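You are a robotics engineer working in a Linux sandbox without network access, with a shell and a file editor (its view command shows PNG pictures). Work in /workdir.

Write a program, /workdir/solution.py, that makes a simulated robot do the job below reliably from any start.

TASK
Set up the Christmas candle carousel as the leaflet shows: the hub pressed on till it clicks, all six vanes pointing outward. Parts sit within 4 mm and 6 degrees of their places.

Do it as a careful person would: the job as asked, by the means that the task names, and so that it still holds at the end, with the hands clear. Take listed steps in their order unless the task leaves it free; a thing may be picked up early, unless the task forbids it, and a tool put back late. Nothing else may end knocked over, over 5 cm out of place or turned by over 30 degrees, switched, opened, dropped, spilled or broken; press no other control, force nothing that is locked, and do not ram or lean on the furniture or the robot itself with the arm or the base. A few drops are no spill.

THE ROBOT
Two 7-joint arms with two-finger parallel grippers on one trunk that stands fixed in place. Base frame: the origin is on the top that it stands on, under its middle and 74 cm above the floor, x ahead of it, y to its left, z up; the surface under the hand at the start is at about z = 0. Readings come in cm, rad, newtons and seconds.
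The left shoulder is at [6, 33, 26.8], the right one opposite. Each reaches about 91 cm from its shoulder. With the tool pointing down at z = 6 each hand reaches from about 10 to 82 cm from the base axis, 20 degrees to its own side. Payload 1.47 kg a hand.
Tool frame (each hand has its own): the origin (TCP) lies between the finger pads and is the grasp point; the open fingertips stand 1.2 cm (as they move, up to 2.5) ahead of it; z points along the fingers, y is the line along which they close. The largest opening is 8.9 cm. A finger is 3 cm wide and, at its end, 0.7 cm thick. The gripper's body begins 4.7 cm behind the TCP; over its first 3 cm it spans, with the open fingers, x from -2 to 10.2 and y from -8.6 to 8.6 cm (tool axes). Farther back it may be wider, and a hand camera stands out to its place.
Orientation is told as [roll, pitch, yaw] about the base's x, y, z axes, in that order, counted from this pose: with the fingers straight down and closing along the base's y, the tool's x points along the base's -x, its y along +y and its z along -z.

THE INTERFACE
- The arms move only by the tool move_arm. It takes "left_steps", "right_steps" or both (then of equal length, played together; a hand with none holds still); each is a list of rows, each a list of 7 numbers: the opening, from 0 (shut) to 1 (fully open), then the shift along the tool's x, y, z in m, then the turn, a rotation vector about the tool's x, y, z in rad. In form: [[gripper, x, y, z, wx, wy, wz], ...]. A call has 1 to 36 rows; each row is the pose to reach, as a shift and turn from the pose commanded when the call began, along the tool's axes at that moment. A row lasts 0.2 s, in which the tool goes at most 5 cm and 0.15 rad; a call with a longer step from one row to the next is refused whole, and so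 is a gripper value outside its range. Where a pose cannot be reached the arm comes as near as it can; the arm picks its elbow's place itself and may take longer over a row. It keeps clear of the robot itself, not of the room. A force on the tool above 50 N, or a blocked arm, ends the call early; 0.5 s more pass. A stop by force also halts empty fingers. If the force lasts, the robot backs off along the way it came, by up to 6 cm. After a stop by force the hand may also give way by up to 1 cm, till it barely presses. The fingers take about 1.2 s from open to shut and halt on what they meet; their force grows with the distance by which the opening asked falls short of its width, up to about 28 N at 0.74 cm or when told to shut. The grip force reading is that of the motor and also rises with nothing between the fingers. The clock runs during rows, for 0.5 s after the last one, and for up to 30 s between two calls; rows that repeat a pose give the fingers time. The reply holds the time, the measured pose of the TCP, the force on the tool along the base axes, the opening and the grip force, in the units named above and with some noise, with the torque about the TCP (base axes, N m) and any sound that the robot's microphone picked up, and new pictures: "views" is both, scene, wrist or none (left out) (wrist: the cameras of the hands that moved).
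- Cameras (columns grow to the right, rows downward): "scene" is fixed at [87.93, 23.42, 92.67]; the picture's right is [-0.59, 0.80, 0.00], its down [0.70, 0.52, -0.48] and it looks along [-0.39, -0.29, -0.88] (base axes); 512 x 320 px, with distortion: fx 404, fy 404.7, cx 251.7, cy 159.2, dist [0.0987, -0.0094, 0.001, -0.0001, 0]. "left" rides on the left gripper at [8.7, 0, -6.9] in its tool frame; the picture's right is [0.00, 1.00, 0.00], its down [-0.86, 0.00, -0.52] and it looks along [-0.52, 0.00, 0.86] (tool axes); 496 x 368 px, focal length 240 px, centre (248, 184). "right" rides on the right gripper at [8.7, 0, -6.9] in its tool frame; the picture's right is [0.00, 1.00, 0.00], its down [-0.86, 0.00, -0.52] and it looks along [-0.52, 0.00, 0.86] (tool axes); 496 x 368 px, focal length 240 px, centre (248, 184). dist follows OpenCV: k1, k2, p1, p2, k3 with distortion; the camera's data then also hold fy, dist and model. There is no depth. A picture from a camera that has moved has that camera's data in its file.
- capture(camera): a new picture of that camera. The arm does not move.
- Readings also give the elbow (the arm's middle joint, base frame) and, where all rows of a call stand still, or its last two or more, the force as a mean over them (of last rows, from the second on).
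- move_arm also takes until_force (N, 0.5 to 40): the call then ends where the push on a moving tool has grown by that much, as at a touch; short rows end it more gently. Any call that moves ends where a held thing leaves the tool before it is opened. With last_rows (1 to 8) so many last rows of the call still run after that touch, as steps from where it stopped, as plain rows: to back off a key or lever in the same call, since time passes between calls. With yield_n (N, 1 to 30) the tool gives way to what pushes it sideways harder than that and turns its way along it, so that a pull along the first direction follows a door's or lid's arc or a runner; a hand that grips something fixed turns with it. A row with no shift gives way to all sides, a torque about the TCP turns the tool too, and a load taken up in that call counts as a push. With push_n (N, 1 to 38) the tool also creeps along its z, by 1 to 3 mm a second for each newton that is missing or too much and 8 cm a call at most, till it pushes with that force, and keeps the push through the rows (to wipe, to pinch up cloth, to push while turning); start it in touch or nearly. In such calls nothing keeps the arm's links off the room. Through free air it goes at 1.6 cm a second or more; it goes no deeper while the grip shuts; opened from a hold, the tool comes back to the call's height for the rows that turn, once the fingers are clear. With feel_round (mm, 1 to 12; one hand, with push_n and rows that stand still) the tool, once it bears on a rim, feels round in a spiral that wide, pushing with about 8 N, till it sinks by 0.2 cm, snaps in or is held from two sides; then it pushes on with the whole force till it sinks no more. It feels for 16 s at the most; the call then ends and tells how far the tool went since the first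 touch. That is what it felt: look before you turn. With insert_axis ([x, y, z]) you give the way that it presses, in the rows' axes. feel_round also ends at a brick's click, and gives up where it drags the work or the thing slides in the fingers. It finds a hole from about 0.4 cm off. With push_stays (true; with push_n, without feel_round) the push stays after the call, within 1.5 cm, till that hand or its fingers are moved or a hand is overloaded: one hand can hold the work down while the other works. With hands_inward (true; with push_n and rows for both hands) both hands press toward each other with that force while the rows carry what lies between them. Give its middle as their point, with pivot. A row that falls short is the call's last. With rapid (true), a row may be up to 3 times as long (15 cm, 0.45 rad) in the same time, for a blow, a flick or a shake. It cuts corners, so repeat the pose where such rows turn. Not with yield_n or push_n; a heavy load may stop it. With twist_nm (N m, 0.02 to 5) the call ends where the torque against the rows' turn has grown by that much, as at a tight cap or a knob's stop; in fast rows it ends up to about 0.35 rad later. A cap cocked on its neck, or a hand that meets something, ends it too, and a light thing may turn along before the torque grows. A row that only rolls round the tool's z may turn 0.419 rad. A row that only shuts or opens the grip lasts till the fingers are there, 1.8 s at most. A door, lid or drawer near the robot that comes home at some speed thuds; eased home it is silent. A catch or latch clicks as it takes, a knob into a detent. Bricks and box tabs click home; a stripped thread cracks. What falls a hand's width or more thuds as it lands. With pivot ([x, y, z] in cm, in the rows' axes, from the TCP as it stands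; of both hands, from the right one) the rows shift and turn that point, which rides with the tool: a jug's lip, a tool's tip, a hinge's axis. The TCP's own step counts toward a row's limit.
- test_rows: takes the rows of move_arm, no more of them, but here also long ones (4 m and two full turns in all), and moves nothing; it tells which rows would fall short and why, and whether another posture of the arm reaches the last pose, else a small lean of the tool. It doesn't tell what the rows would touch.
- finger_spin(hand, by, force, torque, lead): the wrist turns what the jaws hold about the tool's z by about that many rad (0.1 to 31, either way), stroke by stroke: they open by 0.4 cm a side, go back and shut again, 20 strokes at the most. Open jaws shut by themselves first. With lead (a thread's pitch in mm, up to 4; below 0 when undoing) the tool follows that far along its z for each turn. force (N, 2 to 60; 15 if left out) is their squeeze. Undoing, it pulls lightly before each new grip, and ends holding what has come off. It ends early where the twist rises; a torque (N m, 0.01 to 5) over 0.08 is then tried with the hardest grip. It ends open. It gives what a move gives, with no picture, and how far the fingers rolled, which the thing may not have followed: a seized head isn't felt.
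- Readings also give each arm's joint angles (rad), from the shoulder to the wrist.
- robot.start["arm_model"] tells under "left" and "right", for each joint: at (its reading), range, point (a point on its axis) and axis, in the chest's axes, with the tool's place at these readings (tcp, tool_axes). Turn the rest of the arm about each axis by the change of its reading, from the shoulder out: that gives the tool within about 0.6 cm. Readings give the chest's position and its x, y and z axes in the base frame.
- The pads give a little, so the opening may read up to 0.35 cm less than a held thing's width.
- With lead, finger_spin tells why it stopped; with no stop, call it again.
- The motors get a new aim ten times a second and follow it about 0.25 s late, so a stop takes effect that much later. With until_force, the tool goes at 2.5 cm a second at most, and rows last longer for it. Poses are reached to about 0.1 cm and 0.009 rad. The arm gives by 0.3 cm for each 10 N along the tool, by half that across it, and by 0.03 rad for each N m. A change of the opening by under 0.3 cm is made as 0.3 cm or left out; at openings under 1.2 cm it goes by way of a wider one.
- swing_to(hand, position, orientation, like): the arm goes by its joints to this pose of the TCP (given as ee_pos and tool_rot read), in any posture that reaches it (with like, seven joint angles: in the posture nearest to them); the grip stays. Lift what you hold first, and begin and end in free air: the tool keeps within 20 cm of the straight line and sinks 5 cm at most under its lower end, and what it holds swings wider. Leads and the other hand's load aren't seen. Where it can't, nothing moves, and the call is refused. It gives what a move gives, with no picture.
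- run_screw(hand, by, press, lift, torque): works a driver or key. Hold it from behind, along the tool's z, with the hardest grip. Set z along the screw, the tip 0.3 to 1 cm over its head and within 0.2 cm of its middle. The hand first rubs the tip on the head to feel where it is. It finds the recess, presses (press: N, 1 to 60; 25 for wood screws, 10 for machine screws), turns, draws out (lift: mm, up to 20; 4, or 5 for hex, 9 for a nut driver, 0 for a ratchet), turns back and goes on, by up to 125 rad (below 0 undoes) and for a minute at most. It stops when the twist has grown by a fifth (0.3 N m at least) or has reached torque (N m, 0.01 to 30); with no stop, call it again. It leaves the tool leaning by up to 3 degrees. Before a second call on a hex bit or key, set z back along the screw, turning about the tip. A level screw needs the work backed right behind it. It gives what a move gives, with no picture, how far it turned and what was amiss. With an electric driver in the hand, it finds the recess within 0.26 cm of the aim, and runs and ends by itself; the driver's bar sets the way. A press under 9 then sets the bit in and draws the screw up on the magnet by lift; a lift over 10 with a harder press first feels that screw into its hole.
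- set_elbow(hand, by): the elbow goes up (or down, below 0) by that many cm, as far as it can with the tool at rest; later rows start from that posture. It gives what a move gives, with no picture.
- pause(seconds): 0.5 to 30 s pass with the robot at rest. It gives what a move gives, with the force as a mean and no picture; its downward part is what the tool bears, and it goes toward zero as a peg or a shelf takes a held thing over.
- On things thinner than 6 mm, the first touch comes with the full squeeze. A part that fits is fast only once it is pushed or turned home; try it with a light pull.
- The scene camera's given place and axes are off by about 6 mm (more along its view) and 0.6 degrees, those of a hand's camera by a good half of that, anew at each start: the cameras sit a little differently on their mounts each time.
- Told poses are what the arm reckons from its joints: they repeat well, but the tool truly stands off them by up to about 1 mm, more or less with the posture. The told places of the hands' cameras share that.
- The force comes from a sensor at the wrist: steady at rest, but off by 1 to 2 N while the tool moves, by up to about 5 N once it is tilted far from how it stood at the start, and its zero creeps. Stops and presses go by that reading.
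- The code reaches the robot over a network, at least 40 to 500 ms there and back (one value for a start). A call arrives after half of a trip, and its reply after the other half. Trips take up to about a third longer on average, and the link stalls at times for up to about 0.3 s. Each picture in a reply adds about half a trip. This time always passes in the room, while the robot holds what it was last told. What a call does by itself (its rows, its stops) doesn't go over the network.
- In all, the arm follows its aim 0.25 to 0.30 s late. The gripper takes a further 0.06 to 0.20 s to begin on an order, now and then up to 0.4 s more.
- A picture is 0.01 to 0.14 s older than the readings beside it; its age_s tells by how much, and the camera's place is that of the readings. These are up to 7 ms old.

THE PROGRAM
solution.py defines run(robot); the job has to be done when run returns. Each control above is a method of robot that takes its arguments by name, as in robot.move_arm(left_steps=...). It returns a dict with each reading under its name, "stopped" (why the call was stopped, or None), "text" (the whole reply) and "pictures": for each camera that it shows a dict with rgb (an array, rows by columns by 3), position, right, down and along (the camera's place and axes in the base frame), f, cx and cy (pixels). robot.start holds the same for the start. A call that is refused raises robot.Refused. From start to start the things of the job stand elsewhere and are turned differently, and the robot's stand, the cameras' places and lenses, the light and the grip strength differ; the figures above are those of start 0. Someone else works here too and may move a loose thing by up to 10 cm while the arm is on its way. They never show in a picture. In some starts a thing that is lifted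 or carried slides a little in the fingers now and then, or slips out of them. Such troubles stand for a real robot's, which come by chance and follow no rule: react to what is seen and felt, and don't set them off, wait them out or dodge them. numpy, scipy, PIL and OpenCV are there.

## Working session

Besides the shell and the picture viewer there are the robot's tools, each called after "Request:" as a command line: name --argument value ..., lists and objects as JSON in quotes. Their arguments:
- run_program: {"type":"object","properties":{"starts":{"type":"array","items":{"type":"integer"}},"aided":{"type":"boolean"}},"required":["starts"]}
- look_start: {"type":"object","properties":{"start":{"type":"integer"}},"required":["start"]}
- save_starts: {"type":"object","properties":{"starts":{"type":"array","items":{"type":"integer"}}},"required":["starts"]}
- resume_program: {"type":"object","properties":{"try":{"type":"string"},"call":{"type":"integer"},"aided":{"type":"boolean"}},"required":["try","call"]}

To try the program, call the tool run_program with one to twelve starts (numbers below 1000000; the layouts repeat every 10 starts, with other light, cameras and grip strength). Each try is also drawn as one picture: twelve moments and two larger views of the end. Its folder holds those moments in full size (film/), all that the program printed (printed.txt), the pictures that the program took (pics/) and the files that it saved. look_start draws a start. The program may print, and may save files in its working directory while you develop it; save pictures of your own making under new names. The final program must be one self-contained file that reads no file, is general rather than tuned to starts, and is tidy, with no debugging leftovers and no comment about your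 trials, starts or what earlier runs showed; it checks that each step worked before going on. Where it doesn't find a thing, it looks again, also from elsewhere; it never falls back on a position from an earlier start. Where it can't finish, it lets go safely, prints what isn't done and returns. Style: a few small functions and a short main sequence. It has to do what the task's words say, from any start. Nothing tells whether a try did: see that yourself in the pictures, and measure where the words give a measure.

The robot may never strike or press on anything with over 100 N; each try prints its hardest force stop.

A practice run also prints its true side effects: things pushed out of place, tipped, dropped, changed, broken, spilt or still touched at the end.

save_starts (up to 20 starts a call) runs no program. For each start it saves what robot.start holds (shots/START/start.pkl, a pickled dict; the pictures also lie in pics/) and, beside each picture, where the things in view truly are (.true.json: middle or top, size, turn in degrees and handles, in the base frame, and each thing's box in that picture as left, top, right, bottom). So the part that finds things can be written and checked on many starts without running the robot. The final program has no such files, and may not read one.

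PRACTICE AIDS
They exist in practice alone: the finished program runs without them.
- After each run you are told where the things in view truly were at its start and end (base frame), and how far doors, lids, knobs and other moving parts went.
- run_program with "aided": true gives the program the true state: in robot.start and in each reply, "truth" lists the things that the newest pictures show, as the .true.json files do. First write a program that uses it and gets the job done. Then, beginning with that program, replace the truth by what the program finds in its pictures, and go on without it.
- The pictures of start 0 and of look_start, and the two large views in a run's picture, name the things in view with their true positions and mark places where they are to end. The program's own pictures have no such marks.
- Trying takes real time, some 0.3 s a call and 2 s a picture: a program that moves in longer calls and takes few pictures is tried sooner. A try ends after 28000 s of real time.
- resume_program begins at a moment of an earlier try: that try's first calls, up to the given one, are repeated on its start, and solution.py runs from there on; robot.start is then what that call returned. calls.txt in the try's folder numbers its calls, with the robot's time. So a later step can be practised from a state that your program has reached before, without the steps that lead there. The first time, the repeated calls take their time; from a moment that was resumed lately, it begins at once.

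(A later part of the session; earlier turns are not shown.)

```bash
cd /workdir && cat src/c_fit.py src/d_arm.py
```

```text
# ---------------------------------------------------------------- measuring

def finger_solids(gap):
    tip = 2.5 - 1.3 * (gap / 8.9) ** 3
    return [Solid(block((-1.6, 1.6), sorted((side * inner, side * outer)), zs))
            for side in (-1, 1)
            for inner, outer, zs in ((gap / 2, gap / 2 + 0.9, (-4, tip)), (gap / 2, gap / 2 + 2.6, (-6, tip - 3)))]


class View:
    """One picture. `mount` corrects the camera's told pose and is shared by all views of a hand."""

    def __init__(self, picture, mount, tool=None, gap=8.9):
        self.picture, self.mount, self.tool = picture, mount, tool
        self.fingers = [] if tool is None else finger_solids(gap)
        axes = np.column_stack([picture[name] for name in ("right", "down", "along")])
        self.told = pose(picture["position"], Rotation.from_matrix(axes).as_rotvec())
        self.rgb = cv2.GaussianBlur(np.asarray(picture["rgb"], np.float32), (0, 0), 0.7)
        self.slopes = [cv2.Sobel(self.rgb, -1, dx, 1 - dx, scale=0.125) for dx in (1, 0)]
        self.hue = -np.diff(np.log(self.rgb + 3), axis=2)
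        self.clear = np.pad(np.ones(np.array(self.rgb.shape[:2]) - 4, np.float32), 2)
        for finger in self.fingers:
            cv2.fillConvexPoly(self.clear, cv2.convexHull(self.project(apply(tool, finger.corners)).astype(np.int32)), 0)

    def camera(self):
        return self.told @ pose(self.mount[:3], self.mount[3:])

    def project(self, points):
        local = apply(inv(self.camera()), points)
        flat = local[..., :2] / np.maximum(local[..., 2:], 0.5)
        lens = self.picture
        if "dist" in lens:
            square = np.minimum((flat ** 2).sum(axis=-1, keepdims=True), 2)
            flat = flat * (1 + lens["dist"][0] * square + lens["dist"][1] * square ** 2)
        return flat * (lens["f"], lens.get("fy", lens["f"])) + (lens["cx"] - 0.5, lens["cy"] - 0.5)

    def shows(self, points):
        """Which points lie inside the picture and are not behind the fingers."""
        pixels = self.project(points)
        seen = ((pixels > 4) & (pixels < np.array(self.rgb.shape[1::-1]) - 5)).all(axis=1)
        for finger in self.fingers:
            into = inv(self.tool)
            seen &= ~finger.hides(apply(into, self.camera()[:3, 3]), apply(into, points), 0.05)
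        return seen

    def likeness(self, pixels, colour):
        """From 0 to 1: how well these pixels have the colour."""
        hue, (low, high) = sample(self.hue, pixels), np.array(COLOURS[colour])
        return np.clip(1 - np.maximum(low - hue, hue - high).max(axis=-1) / 0.08, 0, 1)

    def edge_strength(self, pixels, normals):
        """Colour step across the normals at these pixels."""
        dx, dy = (sample(image, pixels) for image in self.slopes)
        nx, ny = normals[..., :1], normals[..., 1:]
        across, along = np.linalg.norm(dx * nx + dy * ny, axis=-1), np.linalg.norm(dx * ny - dy * nx, axis=-1)
        return np.maximum(across - 0.5 * along, 0)

    def edge_weight(self, pixels, strength):
        """From 0 to 1: how far a step of this strength stands out of the grain."""
        grain = 1.4 + 0.045 * sample(self.rgb, pixels).mean(axis=-1)
        return strength ** 2 / (strength ** 2 + grain ** 2)


def sample(image, pixels):
    flat = pixels.reshape(-1, 1, 2).astype(np.float32)
    values = [cv2.remap(image, flat[i:i + 30000], None, cv2.INTER_LINEAR, borderMode=cv2.BORDER_REPLICATE)
              for i in range(0, len(flat), 30000)]
    return np.concatenate(values).reshape(pixels.shape[:-1] + image.shape[2:])


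def hidden(view, points, bodies, margin=0.1):
    """Which points lie behind one of the bodies, given as (shape, pose) and grown by the margin."""
    behind = np.zeros(len(points), bool)
    for shape, where in bodies:
        eye, local = apply(inv(where), view.camera()[:3, 3]), apply(inv(where), points)
        for solid in shape.solids:
            behind |= solid.hides(eye, local, margin)
    return behind


def outline(view, shape, where, others=()):
    """Visible points on the shape's edges (in its own frame) and their normals in the picture."""
    loops = [solid.corners[cv2.convexHull(view.project(apply(where, solid.corners)).astype(np.float32),
                                          returnPoints=False)[:, 0]] for solid in shape.solids] + shape.marks
    starts, ends = np.vstack(loops), np.vstack([np.roll(loop, -1, axis=0) for loop in loops])
    run = view.project(apply(where, ends)) - view.project(apply(where, starts))
    length = np.linalg.norm(run, axis=1) + 1e-6
    count = np.clip(np.round(length / 2.5), 1, 60).astype(int)
    edge = np.repeat(np.arange(len(count)), count)
    part = np.concatenate([(np.arange(n) + 0.5) / n for n in count])[:, None]
    points = starts[edge] + part * (ends - starts)[edge]
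    normals = (run[:, ::-1] * (1, -1) / length[:, None])[edge]
    placed = apply(where, points)
    seen = (view.shows(placed) & (length[edge] > 0.5)
            & ~hidden(view, placed, [(shape, where)], -0.04) & ~hidden(view, placed, others))
    return points[seen], normals[seen]


def nearest_edges(view, pixels, normals, reach):
    """For each outline point the best edge along its normal: its offset in pixels and a weight."""
    steps = np.arange(-reach - 0.5, reach + 0.6, 0.5)
    strength = view.edge_strength(pixels[:, None] + steps[:, None] * normals[:, None], normals[:, None])
    middle = strength[:, 1:-1]
    peaks = (middle >= strength[:, :-2]) & (middle > strength[:, 2:])
    best = 1 + np.argmax(peaks * np.sqrt(middle) * np.exp(-(steps[1:-1] / reach) ** 2), axis=1)
    before, at, after = (strength[np.arange(len(best)), best + k] for k in (-1, 0, 1))
    offset = steps[best] + np.clip(0.25 * (before - after) / np.minimum(before - 2 * at + after, -1e-6), -0.5, 0.5)
    return offset, peaks.any(axis=1) * view.edge_weight(pixels, at)


def adjust(sights, values, spreads, reaches=(5, 4, 3, 2, 2, 1.5)):
    """Fits `values` so that outlines lie on edges; `spreads` says how far each is trusted to be off.

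    sights(values) lists (view, shape, pose, others). Returns the values and the share of edges found.
    """
    values, spreads = np.array(values, float), np.array(spreads, float)
    first, free, share = values.copy(), np.flatnonzero(spreads), 0.0
    for reach in reaches:
        edges = [outline(*sight) for sight in sights(values)]

        def across(trial):
            return np.concatenate([(view.project(apply(where, points)) * normals).sum(axis=1)
                                   for (view, _, where, _), (points, normals) in zip(sights(trial), edges)])

        found = [nearest_edges(view, view.project(apply(where, points)), normals, reach)
                 for (view, _, where, _), (points, normals) in zip(sights(values), edges) if len(points)]
        if sum(len(offset) for offset, _ in found) < 12:
            return first, 0.0
        offset, weight = (np.concatenate(column) for column in zip(*found))
        slope = np.column_stack([(across(values + 1e-3 * spreads * (np.arange(len(values)) == i)) - across(values))
                                 / 1e-3 for i in free])
        moved, step, miss = (values - first)[free] / spreads[free], np.zeros(len(free)), offset
        for _ in range(4):
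            trust = 0.3 * weight / (1 + (miss / (0.3 * reach)) ** 2)
            step = np.linalg.solve(slope.T * trust @ slope + np.eye(len(free)), slope.T * trust @ offset - moved)
            miss = offset - slope @ step
        values[free] += step * spreads[free]
        share = np.mean(weight * (np.abs(miss) < 0.9))
    sights(values)
    return values, share


def refine(shape, views, where, spreads, others=(), about=None, **options):
    """Improves a pose. `spreads` are three shifts and three turns in the frame `about` (default: its own)."""
    about = where if about is None else about
    rest = inv(about) @ where

    def moved(values):
        return about @ pose(values[:3], values[3:]) @ rest

    values, share = adjust(lambda values: [(view, shape, moved(values), others) for view in views],
                           np.zeros(6), spreads, **options)
    return moved(values), share


def turn_to_holes(view, where, holes, others, reach):
    """Turns a pose about its axis, by up to `reach`, till the holes lie on the darkest spots."""
    def darkness(turned):
        middles = apply(turned, holes)
        shown = view.shows(middles) & ~hidden(view, middles, others)
        inside, outside = (np.log(3 + sample(view.rgb, view.project(middles[:, None] + ring(radius, 0, count=10))).mean(axis=2))
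                           for radius in (0.17, 0.6))
        return (shown * (np.percentile(outside, 30, axis=1) - inside.mean(axis=1))).sum()

    return max((where @ upright((0, 0, 0), yaw) for yaw in np.arange(-reach, reach, rad(1))), key=darkness)


# ---------------------------------------------------------------- finding

def placed_points(spots, points):
    """Points of a shape for each of the spots (x, y, z, yaw)."""
    cos, sin = np.cos(spots[:, 3:]), np.sin(spots[:, 3:])
    x, y, z = np.transpose(points)
    return spots[:, None, :3] + np.stack([cos * x - sin * y, sin * x + cos * y, z + 0 * cos], axis=-1)


def colour_scores(views, spots, colour, points):
    total, seen = 0, 0
    for view in views:
        pixels = view.project(placed_points(spots, points))
        clear = sample(view.clear, pixels)
        total, seen = total + (clear * view.likeness(pixels, colour)).sum(axis=1), seen + clear.sum(axis=1)
    return total / np.maximum(seen, len(points))


def edge_scores(views, spots, shape):
    """How well the outline meets edges at each spot; spots that lie close together share one outline."""
    total, seen = np.zeros(len(spots)), np.zeros(len(spots))
    tiles = np.unique(np.round(spots / (6, 6, 1, 0.4)), axis=0, return_inverse=True)[1].ravel()
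    for members in (np.flatnonzero(tiles == tile) for tile in range(tiles.max() + 1)):
        middle = spots[members].mean(axis=0)
        for view in views:
            points, normals = outline(view, shape, upright(middle[:3], middle[3]))
            if len(points) > 8:
                every = 1 + len(points) // 60
                pixels = view.project(placed_points(spots[members], points[::every]))
                total[members] += every * view.edge_weight(pixels, view.edge_strength(pixels, normals[::every])).sum(axis=1)
                seen[members] += len(points)
    return total / np.maximum(seen, 40)


def search(shape, views, around, reach, count=1):
    """Poses of up to `count` parts of this shape that stand within `reach` (x, y) of a point, best first."""
    step = shape.step
    yaws = np.arange(0, shape.period - 0.01, rad(6)) if shape.period else [0.0]
    spots = np.stack(np.meshgrid(*(around[i] + np.arange(-reach[i], reach[i], step) for i in (0, 1)),
                                 [shape.rest], yaws), axis=-1).reshape(-1, 4)
    scores = np.ones(len(spots))
    for colour, least, points in shape.probes:
        score = colour_scores(views, spots, colour, points)
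        spots, scores = spots[score > least], (scores * score)[score > least]
        if not len(spots):
            return []
    scores = scores ** 0.3 * edge_scores(views, spots, shape)
    found = []
    for _ in range(count + 2):
        if len(spots):
            best = spots[np.argmax(scores)]
            where, share = refine(shape, views, upright(best[:3], best[3]), shape.flat(0.4, 0.08))
            found += [(share, where)] if share > 0.4 else []
            apart = np.linalg.norm(spots[:, :2] - best[:2], axis=1) > shape.spacing
            spots, scores = spots[apart], scores[apart]
    return [where for _, where in sorted(found, key=lambda item: -item[0])[:count]]


# ---------------------------------------------------------------- moving

FINGERTIP = 2.55  # from the TCP, when shut


class Trouble(Exception):
    """A step did not go as planned."""


class Part:
    def __init__(self, shape, where):
        self.shape, self.pose, self.seated = shape, where, False
        self.carried = []  # the parts that are seated on this one
        self.grip = None  # the tool's pose for taking it, in its own frame

    def move(self, where):
        for part in self.carried:
            part.move(where @ inv(self.pose) @ part.pose)
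        self.pose = where

    def grasp(self):
        return self.pose @ self.grip


def raised(where, height):
    return shift(z=height) @ where


def heading(tool):
    return np.arctan2(-tool[0, 1], tool[1, 1])


def blend(start, end, part, swing=0.0):
    """The pose `part` of the way from start to end, going `swing` round the vertical on the way."""
    rest = turn_of(inv(upright((0, 0, 0), swing) @ start) @ end)
    between = upright((0, 0, 0), swing * part) @ start @ pose(turn=rest * part)
    between[:3, 3] = (1 - part) * start[:3, 3] + part * end[:3, 3]
    return between


def line(start, end, step):
    count = int(np.ceil(max(np.linalg.norm(end[:3, 3] - start[:3, 3]) / step,
                            np.linalg.norm(turn_of(inv(start) @ end)) / 0.13, 1)))
    return [blend(start, end, k / count) for k in range(1, count + 1)]


def gripper_points(gap):
    """The lowest points of the fingers, their links, the body and the camera, in the tool's frame."""
    half = gap / 2
    fingers = [(x, side * y, z) for x in (-1.6, 0, 1.6) for side in (-1, 1)
               for y, z in ((half, 2.5), (half + 0.8, 2.5), (half + 2.2, -0.3), (half + 4.2, -2.5))]
    body = [(x, y, z) for xs, half_width, z in (((-2.5, 3), 4.7, -4.3), ((3, 10.8), 1.4, -6.5), ((-5.8, -2.5), 3, -8.1))
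            for x in np.linspace(*xs, 6) for y in np.linspace(-half_width, half_width, 7)]
    return np.vstack([fingers, body])


class Skyline:
    """Map of the heights of parts, each widened by a margin."""

    CORNER, CELL = np.array([0.0, -90.0]), 0.25

    def __init__(self, parts, margin, floor):
        heights = np.full((720, 400), floor, np.float32)
        bodies = [apply(part.pose, solid.corners) for part in parts for solid in part.shape.solids]
        for body in sorted(bodies, key=lambda corners: corners[:, 2].max()):
            cv2.fillConvexPoly(heights, cv2.convexHull(self.cells(body)), max(floor, float(body[:, 2].max())))
        size = 2 * round(margin / self.CELL) + 1
        self.heights = cv2.dilate(heights, cv2.getStructuringElement(cv2.MORPH_ELLIPSE, (size, size)))

    def cells(self, points):
        return np.round((points[:, :2] - self.CORNER) / self.CELL).astype(np.int32)

    def clearance(self, points):
        column, row = np.clip(self.cells(points), 0, (399, 719)).T
        return (points[:, 2] - self.heights[row, column]).min()


class Arm:
    def __init__(self, robot, side):
        self.robot, self.side, self.sign = robot, side, 1 if side == "left" else -1
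        self.shoulder = np.add(robot.start["chest position"], robot.start["arm_model"][side]["point"][0])
        self.mount, self.opening = np.zeros(6), 1.0
        self.load, self.hold = None, None  # the part in the fingers and its pose in the tool's frame
        self.sounds = []
        self.read(robot.start)
        self.command = self.pose  # rows count from the commanded pose, which the readings scatter about

    def read(self, reply):
        roll, pitch, yaw = reply[self.side + "_tool_rot"]
        self.pose = tool_pose(reply[self.side + "_ee_pos"], yaw, pitch, roll)
        self.gap, self.force = reply[self.side + "_finger_gap"], np.array(reply[self.side + "_contact_force"])
        self.wrist_angle = reply[self.side + "_joint angles"][6]
        self.sounds += [str(reply["heard"])] if reply.get("heard") else []
        if self.load:
            self.load.move(self.pose @ self.hold)

    def clicked(self):
        return any(word in sound for sound in self.sounds for word in ("snap", "click"))

    def look(self):
        return View(self.robot.capture(camera=self.side)["pictures"][self.side], self.mount, self.pose, self.gap)

    def call(self, poses, **options):
        """One call with a row for each pose. Returns why it was stopped, if it was."""
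        steps = [inv(self.command) @ where for where in poses + poses[-1:]]
        rows = [[float(v) for v in (self.opening, *step[:3, 3] / 100, *turn_of(step))] for step in steps]
        try:
            reply = self.robot.move_arm(**{self.side + "_steps": rows}, **options)
        except self.robot.Refused as refusal:
            raise Trouble(f"a move was refused: {refusal}")
        force = self.force
        self.read(reply)
        if reply["stopped"] or "push_n" in options:
            self.command = self.pose
        elif self.force[2] - force[2] > 2:
            self.command = poses[-1]
        else:
            error = np.linalg.norm((self.pose - poses[-1])[:3, 3])
            self.command = blend(poses[-1], self.pose, max(0.25, error ** 2 / (error ** 2 + 0.015)))
        return reply["stopped"]

    def follow(self, poses, **options):
        """Goes through the poses. Returns whether a touch that was asked for ended it."""
        while poses:
            turns_far = max(np.linalg.norm(turn_of(inv(self.command) @ where)) for where in poses[:35]) > 2.9
            count = 20 if turns_far else 35
            stopped, poses = self.call(poses[:count], **options), poses[count:]
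            if stopped and "as much as was asked" not in stopped:
                raise Trouble(stopped)
            if stopped:
                return True
        return False

    def go(self, target, step=3.0, **options):
        return self.follow(line(self.command, target, step), **options)

    def reach(self, target, step=1.5):
        """Goes straight to a pose in free air and makes sure of being there."""
        for _ in range(3):
            self.go(target, step)
            if np.linalg.norm((self.pose - target)[:3, 3]) < 0.15:
                return
        if np.linalg.norm((self.pose - target)[:3, 3]) > 0.3:
            raise Trouble(f"the {self.side} arm does not reach")

    def set_gap(self, gap):
        self.opening = min(gap / 8.9, 1.0)
        self.follow([self.command])

    def wrist(self, tool):
        """From the shoulder to the wrist."""
        return apply(tool, (0, 0, -24.7)) - self.shoulder

    def twist(self, tool):
        """The tool's heading, counted from the one at which the last joint is in the middle of its range."""
        x, y, _ = self.wrist(tool)
        return wrap(heading(tool) - np.pi - np.arctan2(y, x))

    def swing_towards(self, target):
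        """The turn round the vertical that keeps the last joint within its range."""
        joint = self.sign * self.wrist_angle
        rough = self.twist(target) - joint - wrap(self.twist(self.pose) - joint)
        return rough + wrap(heading(target) - heading(self.pose) - rough)

    def travel(self, target, parts):
        """Goes up, over whatever stands in the way, and down to the target."""
        skyline = Skyline([part for part in parts if part is not self.load], margin=2.0, floor=5.0)
        body = gripper_points(max(self.gap, 8.9 * self.opening))
        if self.load:
            body = np.vstack([body, apply(self.hold, self.load.shape.points)])
        swing = self.swing_towards(target)
        count = int(max(np.linalg.norm((target - self.pose)[:2, 3]) / 1.0, abs(swing) / 0.06,
                        np.linalg.norm(turn_of(inv(self.pose) @ target)) / 0.06)) + 1
        way = [blend(self.pose, target, k / count, swing) for k in range(count + 1)]
        level = np.array([where[2, 3] for where in way])
        need = level + [max(0, 1.5 - skyline.clearance(apply(where, body))) for where in way]
        need = (need - 0.8 * np.abs(np.subtract.outer(range(count + 1), range(count + 1)))).max(axis=1)
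        need = np.minimum(np.maximum.accumulate(need), np.maximum.accumulate(need[::-1])[::-1])
        way = [raised(where, lift) for where, lift in zip(way, need - level)]
        way = [self.command] + way[:-1:2] + [way[-1], target]
        self.follow([where for start, end in zip(way, way[1:]) for where in line(start, end, 3.2)])
        if np.linalg.norm((self.pose - target)[:3, 3]) > 1.0:
            raise Trouble(f"the {self.side} arm does not reach")
```

```bash
cd /workdir && cat src/e_job.py
```

```text
# ---------------------------------------------------------------- the bench

KIT = {TURNTABLE: 1, TREE: 2, PILLAR: 2, BEAM: 1, CANDLE: 4, HUB: 1, VANE: 6}


class Bench:
    """The two arms and what is known of the parts."""

    def __init__(self, robot):
        self.robot, self.arms = robot, [Arm(robot, "left"), Arm(robot, "right")]
        self.base, self.parts = None, []

    def loose(self, shape):
        return [part for part in self.parts if part.shape is shape and not part.seated]

    def around(self, part):
        """The parts that may hide this one."""
        return [(other.shape, other.pose) for other in self.parts if other is not part and other is not self.base
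                and np.linalg.norm((other.pose - part.pose)[:2, 3]) < 16]

    def measure(self, part, views, spreads, **options):
        """The part's pose as these views show it, and the share of its outline that they bear out."""
        shape, others = part.shape, self.around(part)
        where, share = refine(shape, views, part.pose, spreads, others, **options)
        if len(part.carried) < len(shape.holes):
            where = turn_to_holes(views[-1], where, shape.holes, others, shape.period / 2)
            where, share = refine(shape, views, where, spreads, others, **options)
        return where, share

    def park(self, arm):
        rest = tool_pose(arm.shoulder * (1, 1.3, 0) + (38, 0, 30), np.pi)
        if np.linalg.norm((arm.pose - rest)[:3, 3]) > 2:
            arm.travel(rest, self.parts)

    def make_room(self, arm):
        self.park(self.arms[arm is self.arms[0]])

    def view_from(self, arm, offset, yaw=np.pi):
        """A picture from a place told from the middle of the base."""
        arm.travel(tool_pose(self.base.pose[:3, 3] + offset, yaw), self.parts)
        return arm.look()


def find_base(bench):
    def views():
        for arm in bench.arms:
            yield View(bench.robot.start["pictures"][arm.side], arm.mount, arm.pose)
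        for arm in bench.arms:
            bench.park(arm)
        yield View(bench.robot.capture(camera="scene")["pictures"]["scene"], np.zeros(6))
        for arm in bench.arms:
            bench.make_room(arm)
            arm.travel(tool_pose((54, 14 * arm.sign, 32), np.pi), [])
            yield arm.look()

    for view in views():
        for where in search(BASE, [view], (50, 0), (22, 45)):
            if view.shows(apply(where, BASE.points)).mean() > 0.7:
                return Part(BASE, where)
    raise Trouble("the base was not found")


def calibrate(bench, arm):
    """Works out how the hand's camera sits, from views all round the base. Returns wide views of the kit."""
    bench.make_room(arm)
    close = [bench.view_from(arm, (-2.5 * np.cos(yaw), -2.5 * np.sin(yaw), height), yaw)
             for yaw, height in zip(arm.sign * rad([90, 180, 270, 180]), (21, 13, 21, 24))]
    wide = [bench.view_from(arm, (5, arm.sign * side, 29)) for side in (14, 34)]
    start = (search(BASE, close[3:], bench.base.pose[:2, 3], (4, 4)) or [bench.base.pose])[0]

    def sights(values):
        arm.mount[:] = values[:6]
        bench.base.pose = start @ pose(values[6:9], values[9:])
        return [(view, BASE, bench.base.pose, ()) for view in close + wide[:1]]

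    _, share = adjust(sights, np.zeros(12), [0.4] * 3 + [0.008] * 3 + [0.6, 0.6, 0.02, 0.002, 0.002, 0.03],
                      (14, 11, 8, 6, 4, 3, 2, 2, 1.5, 1.5))
    if share < 0.45:
        raise Trouble(f"the {arm.side} camera could not be calibrated")
    return wide


def survey(bench, views):
    """Finds all the loose parts, looking again from elsewhere for any that are missing."""
    for yaw in (None, 135, 225):
        for arm in bench.arms if yaw else ():
            bench.make_room(arm)
            views = views[1:] + [bench.view_from(arm, (3, 24 * arm.sign, 27), rad(yaw))]
        for shape, count in KIT.items():
            if len(bench.loose(shape)) < count:
                found = search(shape, views, bench.base.pose[:2, 3], (22, 50), count)
                bench.parts = [part for part in bench.parts if part.shape is not shape]
                bench.parts += [Part(shape, where) for where in found]
        missing = [shape.name for shape, count in KIT.items() if len(bench.loose(shape)) < count]
        if not missing:
            return
    raise Trouble("not found: " + ", ".join(missing))


# ---------------------------------------------------------------- one part

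def alike(shape, where):
    """The poses in which a part is the same as in this one."""
    return [where @ upright((0, 0, 0), yaw) for yaw in np.arange(0, TURN - 0.01, shape.period or TURN / 12)]


def open_gap(shape):
    return min(shape.width + 1.6, 8.9)


def grips(shape):
    return [tool_pose(shape.grip, yaw, shape.lean) for yaw in ((0, np.pi) if shape is VANE else (0,))]


def strain(arm, take, put):
    """Grows with the reach, which lowers the elbow towards the leaflet, and with the twist of the wrist."""
    reaches = np.array([np.linalg.norm(arm.wrist(tool)[:2]) - 0.3 * arm.wrist(tool)[2] for tool in (take, put)])
    twists = np.array([arm.twist(take), arm.twist(put)])
    return (reaches.max() + 0.3 * reaches.sum() + abs(twists[0] - twists[1])
            + np.abs(twists).sum() + 40 * np.maximum(np.abs(twists) - 2.3, 0).sum())


def plan(bench, parts, host, seat):
    """Chooses the part, the arm and the grip that strain the arm least and leave room for the fingers."""
    options, shape = [], parts[0].shape
    goals = [seat] if shape.period in (0, TURN) else [seat, seat @ upright((0, 0, 0), np.pi)]
    for part in parts:
        skyline = Skyline([other for other in bench.parts if other is not part], margin=1.0, floor=-9.0)
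        for where, (rank, grip) in product(alike(shape, part.pose), enumerate(grips(shape))):
            cramped = max(0, 1 - skyline.clearance(apply(where @ grip, gripper_points(open_gap(shape)))))
            options += [(strain(arm, where @ grip, host.pose @ goal @ grip) + 20 * min(cramped, 1) + cramped + 15 * rank,
                         part, where, grip, arm, goal) for goal, arm in product(goals, bench.arms)]
    _, part, part.pose, part.grip, arm, goal = min(options, key=lambda option: option[0])
    return part, arm, goal


def relocate(bench, arm, part):
    """Searches for a part that is no longer where it was."""
    views, (x, y) = [], part.pose[:2, 3]
    known = [other.pose[:2, 3] for other in bench.parts if other is not part and other.shape is part.shape]
    for yaw, reach in ((180, 14), (140, 14), (220, 25)):
        arm.travel(tool_pose((x + 1, y, 27), rad(yaw)), bench.parts)
        views.append(arm.look())
        for where in search(part.shape, views, (x, y), (reach, reach), len(known) + 1):
            if all(np.linalg.norm(where[:2, 3] - spot) > 1.5 for spot in known):
                part.pose = where
                return
    raise Trouble(f"the {part.shape.name} is gone")


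def pick(bench, arm, part):
    shape = part.shape
    arm.opening = open_gap(shape) / 8.9
    arm.travel(raised(part.grasp(), max(6, shape.height - shape.grip[2] + 4)), bench.parts)
    where, share = bench.measure(part, [arm.look()], shape.flat(0.2, 0.03))
    if share < 0.35 or np.linalg.norm((where - part.pose)[:2, 3]) > 0.6:
        relocate(bench, arm, part)
        raise Trouble(f"the {shape.name} has moved")
    part.pose = where
    arm.reach(raised(part.grasp(), 4))
    if arm.go(part.grasp(), 0.5, until_force=6) and arm.pose[2, 3] > part.grasp()[2, 3] + 0.3:
        raise Trouble(f"the fingers met something beside the {shape.name}")
    arm.set_gap(0)
    if abs(arm.gap - shape.width) > 0.35:
        arm.set_gap(open_gap(shape))
        raise Trouble(f"the fingers missed the {shape.name}")
    arm.load, arm.hold = part, inv(part.grip)
    arm.go(raised(arm.pose, 3), 0.5)


def check_hold(bench, arm, view):
    """Measures how the part sits in the fingers."""
    part = arm.load
    spin = 0.03 if part.shape in (TURNTABLE, HUB) else 0.002
    where, share = bench.measure(part, [view], (0.05, 0.12, 0.05, 0.02, 0.004, spin), about=arm.pose)
    arm.hold, part.pose = inv(arm.pose) @ where, where


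def aim(bench, arm, host, seat):
    """Brings the part near its seat and measures both in one picture."""
    shape = arm.load.shape
    aside = {BEAM: shift(y=5 * arm.sign), HUB: shift(x=6)}.get(shape, shift())
    if shape is VANE and arm.load.grip[0, 0] > 0:
        aside = shift(-2.6, 6.5)
    arm.travel(raised(host.pose @ seat @ aside @ inv(arm.hold), shape.depth + 3), bench.parts)
    view = arm.look()
    spreads = (0.1, 0.1, 0, 0, 0, 0.005) if host is bench.base else host.shape.free(0.1, 0.03, 0.01, 0.05)
    where, share = bench.measure(host, [view], spreads)
    if share < 0.35:
        raise Trouble(f"the {host.shape.name} is not to be seen")
    host.move(where)
    check_hold(bench, arm, view)


NUDGES = [(0, 0), (0, 0), (1, 0), (-1, 0), (0, 1), (0, -1), (2, 0), (-2, 0)]


def insert(bench, arm, host, seat):
    """Lowers the load into its seat. Where it lands on the rim it is lifted and tried a little aside."""
    shape = arm.load.shape
    for ahead, aside in NUDGES:
        aim(bench, arm, host, seat)
        tool = host.pose @ seat @ inv(arm.hold)
        tool[:3, 3] += apply(upright((0, 0, 0), heading(tool)), (0.1 * ahead, 0.08 * aside, 0))
        arm.reach(raised(tool, shape.depth + 0.5))
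        arm.go(raised(tool, -0.25), 0.1, until_force=7)
        if arm.pose[2, 3] - tool[2, 3] < 0.35:
            arm.go(raised(arm.command, arm.pose[2, 3] - arm.command[2, 3]))
            return
        arm.go(raised(tool, shape.depth + 1))
    raise Trouble(f"the {shape.name} does not go in")


def press_home(arm, hub):
    """Presses on the hub's knob with the shut fingers, harder and harder, till it clicks."""
    on_knob = tool_pose(apply(hub.pose, (0, 0, HUB.height + FINGERTIP)), heading(arm.pose))
    arm.reach(raised(on_knob, 1))
    arm.set_gap(0)
    arm.go(raised(on_knob, -1), 0.1, until_force=6)
    for force in (15, 25, 33, 38, 38):
        if not arm.clicked():
            arm.follow([arm.command] * 8, push_n=force)
    arm.go(raised(on_knob, 4), 0.5)


def release(bench, arm):
    """Lets go, draws back and measures where the part stands. Returns how well it is seen."""
    part, arm.load = arm.load, None
    shape = part.shape
    arm.set_gap(open_gap(shape))
    arm.go(raised(arm.pose, max(6, shape.height - shape.grip[2] + 4)), 1.0)
    part.pose, share = bench.measure(part, [arm.look()], shape.free(0.1, 0.1, 0.015, 0.04))
    return share


def install(bench, shape, host, seat):
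    """Puts one part of this shape at `seat` (in the host's frame) and returns it."""
    for _ in range(4):
        part, arm, goal = plan(bench, bench.loose(shape), host, seat)
        bench.make_room(arm)
        try:
            pick(bench, arm, part)
            break
        except Trouble as trouble:
            print(trouble)
    arm.sounds.clear()
    insert(bench, arm, host, goal)
    release(bench, arm)
    if shape is HUB:
        press_home(arm, part)
    part.seated = True
    host.carried.append(part)
    return part


# ---------------------------------------------------------------- the job

def seat_at(shape, x, y, top, yaw=0.0):
    """The seat in a hole whose rim is at `top`. A round part is held with the camera away from `yaw`."""
    return upright((x, y, top - shape.depth), yaw)


def assemble(bench):
    base = bench.base
    turntable = install(bench, TURNTABLE, base, seat_at(TURNTABLE, 0, 0, 4.3))
    for x, y in TREE_HOLES:
        install(bench, TREE, turntable, seat_at(TREE, x, y, 3.15, np.arctan2(-y, -x)))
    for x, y in SOCKETS:
        install(bench, PILLAR, base, seat_at(PILLAR, x, y, 3.47, np.arctan2(-y, -x)))
    beam = install(bench, BEAM, base, upright((0, 0, 15.27), TURN / 4))
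    for x, y in sorted(CUPS, key=lambda cup: cup[1]):
        install(bench, CANDLE, base, seat_at(CANDLE, x, y, 3.66, np.arctan2(0, -x)))
    hub = install(bench, HUB, beam, seat_at(HUB, 0, 0, 4.3))
    for hole in sorted(VANE_HOLES, key=lambda hole: -apply(hub.pose @ hole, (0, 0, 0)) @ (2, 1, 0)):
        install(bench, VANE, hub, hole @ seat_at(VANE, 0, 0, 2.0))


def run(robot):
    bench = Bench(robot)
    try:
        bench.base = find_base(bench)
        bench.base.pose = upright(bench.base.pose[:3, 3], wrap(yaw_of(bench.base.pose), np.pi))
        bench.parts = [bench.base]
        survey(bench, [view for arm in bench.arms for view in calibrate(bench, arm)])
        assemble(bench)
    except Trouble as trouble:
        print("Not finished:", trouble)
```

```bash
cd /workdir && cat devhook.py mkresume.py extra.py dev.py dv.py fake.py; cat tools.py | head -80
```

```text
# ---- development logging
import time as _time, pickle as _pickle
np.set_printoptions(precision=2, suppress=True, linewidth=200)
_S = {'n': 0, 'truth': [], 'bench': None}
def _p(w): return f"{w[:3,3]} yaw{np.degrees(yaw_of(w)):.1f} tilt{np.degrees(w[:2,2]).round(1)}"
def _true(shape, w):
    c = apply(w, (5.13 if shape is VANE else 0, 0, shape.height / 2))
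    T = [t for t in _S['truth'] if shape.name in t['name']]
    if not T: return ''
    t = min(T, key=lambda t: np.linalg.norm(c - t['centre']))
    return f" TRUE-est {t['centre'] - c} yaw{t['yaw']} tilt{t['tilt']}"
def _dump():
    b = _S['bench']
    if b and b.base:
        st = dict(parts=[(p.shape.name, p.pose.tolist(), p.seated, [b.parts.index(c) for c in p.carried]) for p in b.parts],
                  arms=[(a.mount.tolist(), a.opening, b.parts.index(a.load) if a.load in b.parts else None, None if a.hold is None else a.hold.tolist(), a.pose.tolist(), a.gap) for a in b.arms])
        _pickle.dump(st, open(f"st{_S['n']:03d}.pkl", 'wb'))
class _Rob:
    def __init__(s, r): s._r = r; s.start = r.start; s.Refused = r.Refused
    def __getattr__(s, name):
        def call(**kw):
            if name == 'capture': _dump()
            r = getattr(s._r, name)(**kw); _S['n'] += 1
            if r.get('truth'): _S['truth'] = r['truth']['things'] if isinstance(r['truth'], dict) else r['truth']
            side = 'left' if 'left_steps' in kw else 'right' if 'right_steps' in kw else None
            extra = [l for l in r['text'].split('\n') if not l.startswith(('left_', 'right_', 'time', 'chest', 'taken', 'left j', 'right j', 'pictures', 'truth'))]
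            opts = {k: v for k, v in kw.items() if not k.endswith('steps') and k != 'insert_axis'}
            with open('log.pkl','ab') as f: _pickle.dump((_S['n'],name,kw,{k:v for k,v in r.items() if k not in('pictures',)}),f)
            if side and (opts or extra or _S.get('all')):
                print(f"   #{_S['n']} t{r['time']:.0f} {side[0]} {opts} {r[side+'_ee_pos']} F{r[side+'_contact_force']} g{r[side+'_finger_gap']} el{r[side+'_elbow']} j7 {r[side+'_joint angles'][6]}",
                      ' | '.join(extra).replace('the force on the tool changed by as much as was asked; the commanded pose now lies on the row\'s line, as far along as the tool got', 'touch')[:420])
            return r
        return call
_measure = Bench.measure
def _m(self, part, views, spreads, **o):
    w, sh = _measure(self, part, views, spreads, **o)
    d = inv(part.pose) @ w
    print(f"  #{_S['n']} fit {part.shape.name} {_p(w)} moved{d[:3,3]} {np.degrees(turn_of(d)).round(1)} share {sh:.2f}" + _true(part.shape, w))
    return w, sh
Bench.measure = _m
def _wrap(name, before=None, after=None):
    f = globals()[name]
    def g(*a, **k):
        if before: before(*a, **k)
        r = f(*a, **k)
        if after: after(r, *a, **k)
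        return r
    globals()[name] = g
_wrap('calibrate', after=lambda r, b, a: print('calib', a.side, (a.mount * [1, 1, 1, 57.3, 57.3, 57.3]), _p(b.base.pose)))
_wrap('survey', after=lambda r, b, v: print('survey', [(p.shape.name[:3], *p.pose[:2, 3].round(2).tolist()) for p in b.parts]))
_wrap('pick', before=lambda b, a, p: (_dump(), print(f"PICK #{_S['n']} {p.shape.name} {a.side} {_p(p.pose)}")))
_wrap('release', before=lambda b, a: print(f"  release #{_S['n']} at {_p(a.load.pose)}"))
_init = Bench.__init__
def _i(self, robot): _init(self, robot); _S['bench'] = self
Bench.__init__ = _i
_run = run
def run(robot):
    _run(_Rob(robot)); print('cpu', _time.process_time())
import sys,pickle,glob
run,n=sys.argv[1],int(sys.argv[2])
st=pickle.load(open(glob.glob(f'/workdir/runs/{run}*/st{n:03d}.pkl')[0],'rb'))
open('/workdir/resume.py','w').write(f'''
_ST={st!r}
_S['n']={n}
def _restore(robot):
    b=Bench(robot); names={{s.name:s for s in [BASE,*KIT]}}
    for nm,w,seated,_ in _ST['parts']:
        p=Part(names[nm],np.array(w)); p.seated=seated; b.parts.append(p)
    b.base=b.parts[0]
    for p,q in zip(b.parts,_ST['parts']): p.carried=[b.parts[i] for i in q[3]]
    for a,(m,op,load,hold,_,_) in zip(b.arms,_ST['arms']):
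        a.mount[:]=m; a.opening=op
        if load is not None: a.load,a.hold=b.parts[load],np.array(hold)
    return b
_install=install
def install(bench,shape,host,seat):
    for p in bench.parts:
        if p.seated and p.shape is shape and np.linalg.norm((p.pose-host.pose@seat)[:2,3])<1: return p
    return _install(bench,shape,host,seat)
def run(robot):
    if 'arm_model' not in robot.start:
        robot.start['arm_model']={{s:{{'point':[[6,y,0]]}} for s,y in (('left',33),('right',-33))}}
    b=_restore(_Rob(robot))
    try: _main(b)
    except Trouble as t: print('Not finished',t)
_main=assemble
''')
def _main(b):
    hub=[p for p in b.parts if p.shape is HUB][0]; hub.pose=upright((51.97,-13.58,19.04),rad(89.7)); hub.seated=True
    assemble(b)
import sys,glob,os,json,pickle
from tools import load,sheet,tri,onz
ns={}
for f in sorted(glob.glob('/workdir/src/*.py')): exec(compile(open(f).read(),f,'exec'),globals())
CAMREL=np.eye(4); CAMREL[:3,:3]=np.column_stack([(0,1,0),(-.8558,0,-.5173),(-.5173,0,.8558)]); CAMREL[:3,3]=(8.68,0,-6.97)
class Sh:
    def __init__(s,solids,marks=()): s.solids=[Solid(c) for c in solids]; s.marks=list(marks)
def mkview(path,mount,gap=8.9):
    c=load(path); v=View(c,mount,None); v.path=path
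    if 'scene' not in path:
        v.tool=v.told@inv(CAMREL); v.fingers=finger_solids(gap)
    return v
def draw(view,items,scale=3,pad=12,size=None,gain=1.0):
    im=np.clip((view.picture['rgb'][:,:,::-1]/255.)**(1/gain)*255,0,255).astype(np.uint8)
    im=cv2.resize(im,None,fx=scale,fy=scale,interpolation=cv2.INTER_CUBIC); allp=[]
    for it in items:
        p,n=outline(view,*it); uv=(view.project(apply(it[1],p))+.5)*scale-.5; allp.append(uv)
        for u in uv: cv2.circle(im,(int(round(u[0])),int(round(u[1]))),1 if scale>3 else 0,(255,255,0),-1)
    uv=np.vstack(allp)
    if len(uv)==0: return im[:50,:50]
    a=np.maximum(uv.min(0)-pad*scale,0).astype(int);b=(uv.max(0)+pad*scale).astype(int)
    im=im[a[1]:b[1],a[0]:b[0]]
    if size:
        k=min(size[0]/im.shape[1],size[1]/im.shape[0]); im=cv2.resize(im,None,fx=k,fy=k,interpolation=cv2.INTER_AREA if k<1 else cv2.INTER_CUBIC)
    return im
def rect(view,origin,ux,uy,xr,yr,ppc=40,gain=1.6,lab=(0,0)):
    xs=np.arange(xr[0],xr[1],1/ppc);ys=np.arange(yr[1],yr[0],-1/ppc)
    P=np.array(origin)+xs[None,:,None]*np.array(ux)+ys[:,None,None]*np.array(uy)
    uv=view.project(P).astype(np.float32)
    im=cv2.remap(np.ascontiguousarray(view.picture['rgb'][:,:,::-1]),uv[...,0],uv[...,1],cv2.INTER_CUBIC)
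    im=np.clip((im/255.)**(1/gain)*255,0,255).astype(np.uint8)
    for y in range(int(np.ceil(yr[0])),int(yr[1])+1):
        r=int((yr[1]-y)*ppc); cv2.putText(im,str(y),(0,r+4),0,.4,(0,255,255))
        for x in range(int(np.ceil(xr[0])),int(xr[1])+1): cv2.circle(im,(int((x-xr[0])*ppc),r),1,(255,255,0) if x else (0,255,0),-1)
    return im
def side(view,xy,z0,xr,yr,**k):
    d=np.r_[np.array(xy)-view.camera()[:2,3],0];d/=np.linalg.norm(d)
    return rect(view,(*xy,z0),np.cross(d,(0,0,1)),(0,0,1),xr,yr,**k)
def row(ims,out):
    h=max(i.shape[0] for i in ims); cv2.imwrite(out,np.hstack([np.pad(i,((0,h-i.shape[0]),(0,4),(0,0))) for i in ims]))
np.set_printoptions(precision=3,suppress=True,linewidth=160)
from dev import *
NAMES={s.name:s for s in [BASE,*KIT]}
def caps(run):
    """(call number, view, parts, arm state) for each capture of a run"""
    d=glob.glob(f'/workdir/runs/{run}*')[0]
    pics=[p for p in sorted(glob.glob(d+'/pics/*.png')) if not os.path.basename(p).startswith('000')]
    calls=[int(l.split()[0]) for l in open(d+'/calls.txt') if 'capture' in l and l.split()[0].isdigit()]
    out={}
    for n,p in zip(calls[-len(pics):],pics):
        f=f'{d}/st{n-1:03d}.pkl'
        if not os.path.exists(f): continue
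        st=pickle.load(open(f,'rb')); parts=[]
        for nm,w,*rest in st['parts']:
            q=Part(NAMES[nm],np.array(w)); q.seated=rest[0]; parts.append(q)
        if 'scene' in p: out[n]=(mkview(p,np.zeros(6)),parts,None); continue
        a=st['arms']['right' in os.path.basename(p)]
        v=View(load(p),np.array(a[0]),np.array(a[4]),a[5]); v.path=p
        out[n]=(v,parts,a)
    return out
def log(run):
    f=open(glob.glob(f'/workdir/runs/{run}*/log.pkl')[0],'rb');L={}
    while True:
        try: n,name,kw,r=pickle.load(f); L[n]=(name,kw,r)
        except EOFError: return L
"""kinematic stand-in to check the code paths and routes without the simulator"""
from dev import *
from t_find import TR
class Fake:
    class Refused(Exception): pass
    def __init__(s):
        s.start=pickle.load(open('shots/0/start.pkl','rb')); s.r=dict(s.start); s.n=0; s.t=0
    def move_arm(s,**k):
        side='left' if 'left_steps' in k else 'right'; rows=np.array(k[side+'_steps']); assert len(rows)<=36
        a=s.r[side+'_tool_rot'];P=tool_pose(s.r[side+'_ee_pos'],a[2],a[1],a[0]);last=P;sg=1 if side=='left' else -1;j=list(s.r[side+'_joint angles'])
        br=lambda T:np.arctan2(T[1,3]-33*sg,T[0,3]-6)
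        for r in rows:
            Q=P@pose(r[1:4]*100,r[4:]);d=inv(last)@Q
            assert np.linalg.norm(d[:3,3])<5 and np.linalg.norm(turn_of(d))<.15,(d,)
            j[6]+=sg*(wrap(heading(Q)-heading(last))-br(Q)+br(last));last=Q;s.top=max(s.top,Q[2,3]);s.j=max(s.j,abs(j[6]))
        s.r=dict(s.r,stopped=None);s.r[side+'_ee_pos']=Q[:3,3];s.r[side+'_joint angles']=j
        s.r[side+'_tool_rot']=Rotation.from_matrix(Q[:3,:3]@np.diag([-1,1,-1])).as_euler('xyz');s.r[side+'_finger_gap']=rows[-1,0]*8.9 or s.w
        s.n+=1;s.t+=.2*len(rows)+.8;return s.r
import dev
for dx in (0,5):
    R=Fake();R.top=R.j=0;b=Bench(R);b.base=Part(BASE,upright((46.8+dx,-13.5,1)));b.parts=[b.base]
    for S in KIT: b.parts+=[Part(S,upright((x+dx,y,S.rest),{BEAM:TURN/4,VANE:-TURN/4,HUB:TURN/4}.get(S,0))) for x,y in TR[S.name]]
    Arm.look=lambda s:None; dev.turn_to_holes=lambda v,w,*a:w; Bench.measure=lambda s,p,*a,**k:(p.pose,1)
    if not dx: pk,rl=dev.pick,dev.release
    def pick(b,a,p): R.w=p.shape.width;pk(b,a,p);R.top=0;R.j=0;print(p.shape.name,a.side,a.pose[:3,3].round(1),'yaw',round(np.degrees(heading(a.pose))),'str',round(np.linalg.norm(a.wrist(a.pose))),'tw',round(a.twist(a.pose),1),end=' -> ')
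    def release(b,a): print(a.pose[:3,3].round(1),'yaw',round(np.degrees(heading(a.pose))),'str',round(np.linalg.norm(a.wrist(a.pose))),'tw',round(a.twist(a.pose),1),'top',round(R.top),'j',round(R.j,1));return rl(b,a)
    dev.pick,dev.release=pick,release
    assemble(b);print(R.n,R.t)
import json, cv2, numpy as np, pickle, glob, os
def load(path):
    c=json.load(open(path.replace('.png','.json')))
    for k in ('position','right','down','along'): c[k]=np.array(c[k],float)
    c['rgb']=cv2.imread(path)[:,:,::-1].copy()
    return c
def K(c): return np.array([[c['f'],0,c['cx']],[0,c.get('fy',c['f']),c['cy']],[0,0,1.]])
def ray(c,uv):
    n=cv2.undistortPoints(np.array(uv,float).reshape(-1,1,2),K(c),np.array(c.get('dist',[0]*5),float)).reshape(-1,2)
    return n[:,:1]*c['right']+n[:,1:]*c['down']+c['along']
def onz(c,uv,z):
    d=ray(c,uv); return c['position']+d*((z-c['position'][2])/d[:,2:])
def proj(c,P):
    P=np.array(P,float).reshape(-1,3)-c['position']
    Q=P@np.array([c['right'],c['down'],c['along']]).T
    return cv2.projectPoints(Q,np.zeros(3),np.zeros(3),K(c),np.array(c.get('dist',[0]*5),float))[0].reshape(-1,2)
def tri(obs):
    A=np.zeros((3,3));b=np.zeros(3)
    for c,uv in obs:
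        d=ray(c,uv)[0];d/=np.linalg.norm(d);M=np.eye(3)-np.outer(d,d);A+=M;b+=M@c['position']
    return np.linalg.solve(A,b)
def sheet(paths,out,cols=3,scale=1,crop=None):
    ims=[]
    for p in paths:
        im=cv2.imread(p) if isinstance(p,str) else p
        if crop: im=im[crop[1]:crop[3],crop[0]:crop[2]]
        im=cv2.resize(im,None,fx=scale,fy=scale,interpolation=cv2.INTER_CUBIC)
        if isinstance(p,str): cv2.putText(im,os.path.basename(p)[:-4],(4,14),0,0.5,(0,255,255),1)
        ims.append(im)
    h=max(i.shape[0] for i in ims);w=max(i.shape[1] for i in ims)
    ims=[np.pad(i,((0,h-i.shape[0]),(0,w-i.shape[1]),(0,0))) for i in ims]
    while len(ims)%cols: ims.append(ims[0]*0)
    cv2.imwrite(out,np.vstack([np.hstack(ims[i:i+cols]) for i in range(0,len(ims),cols)]))
```

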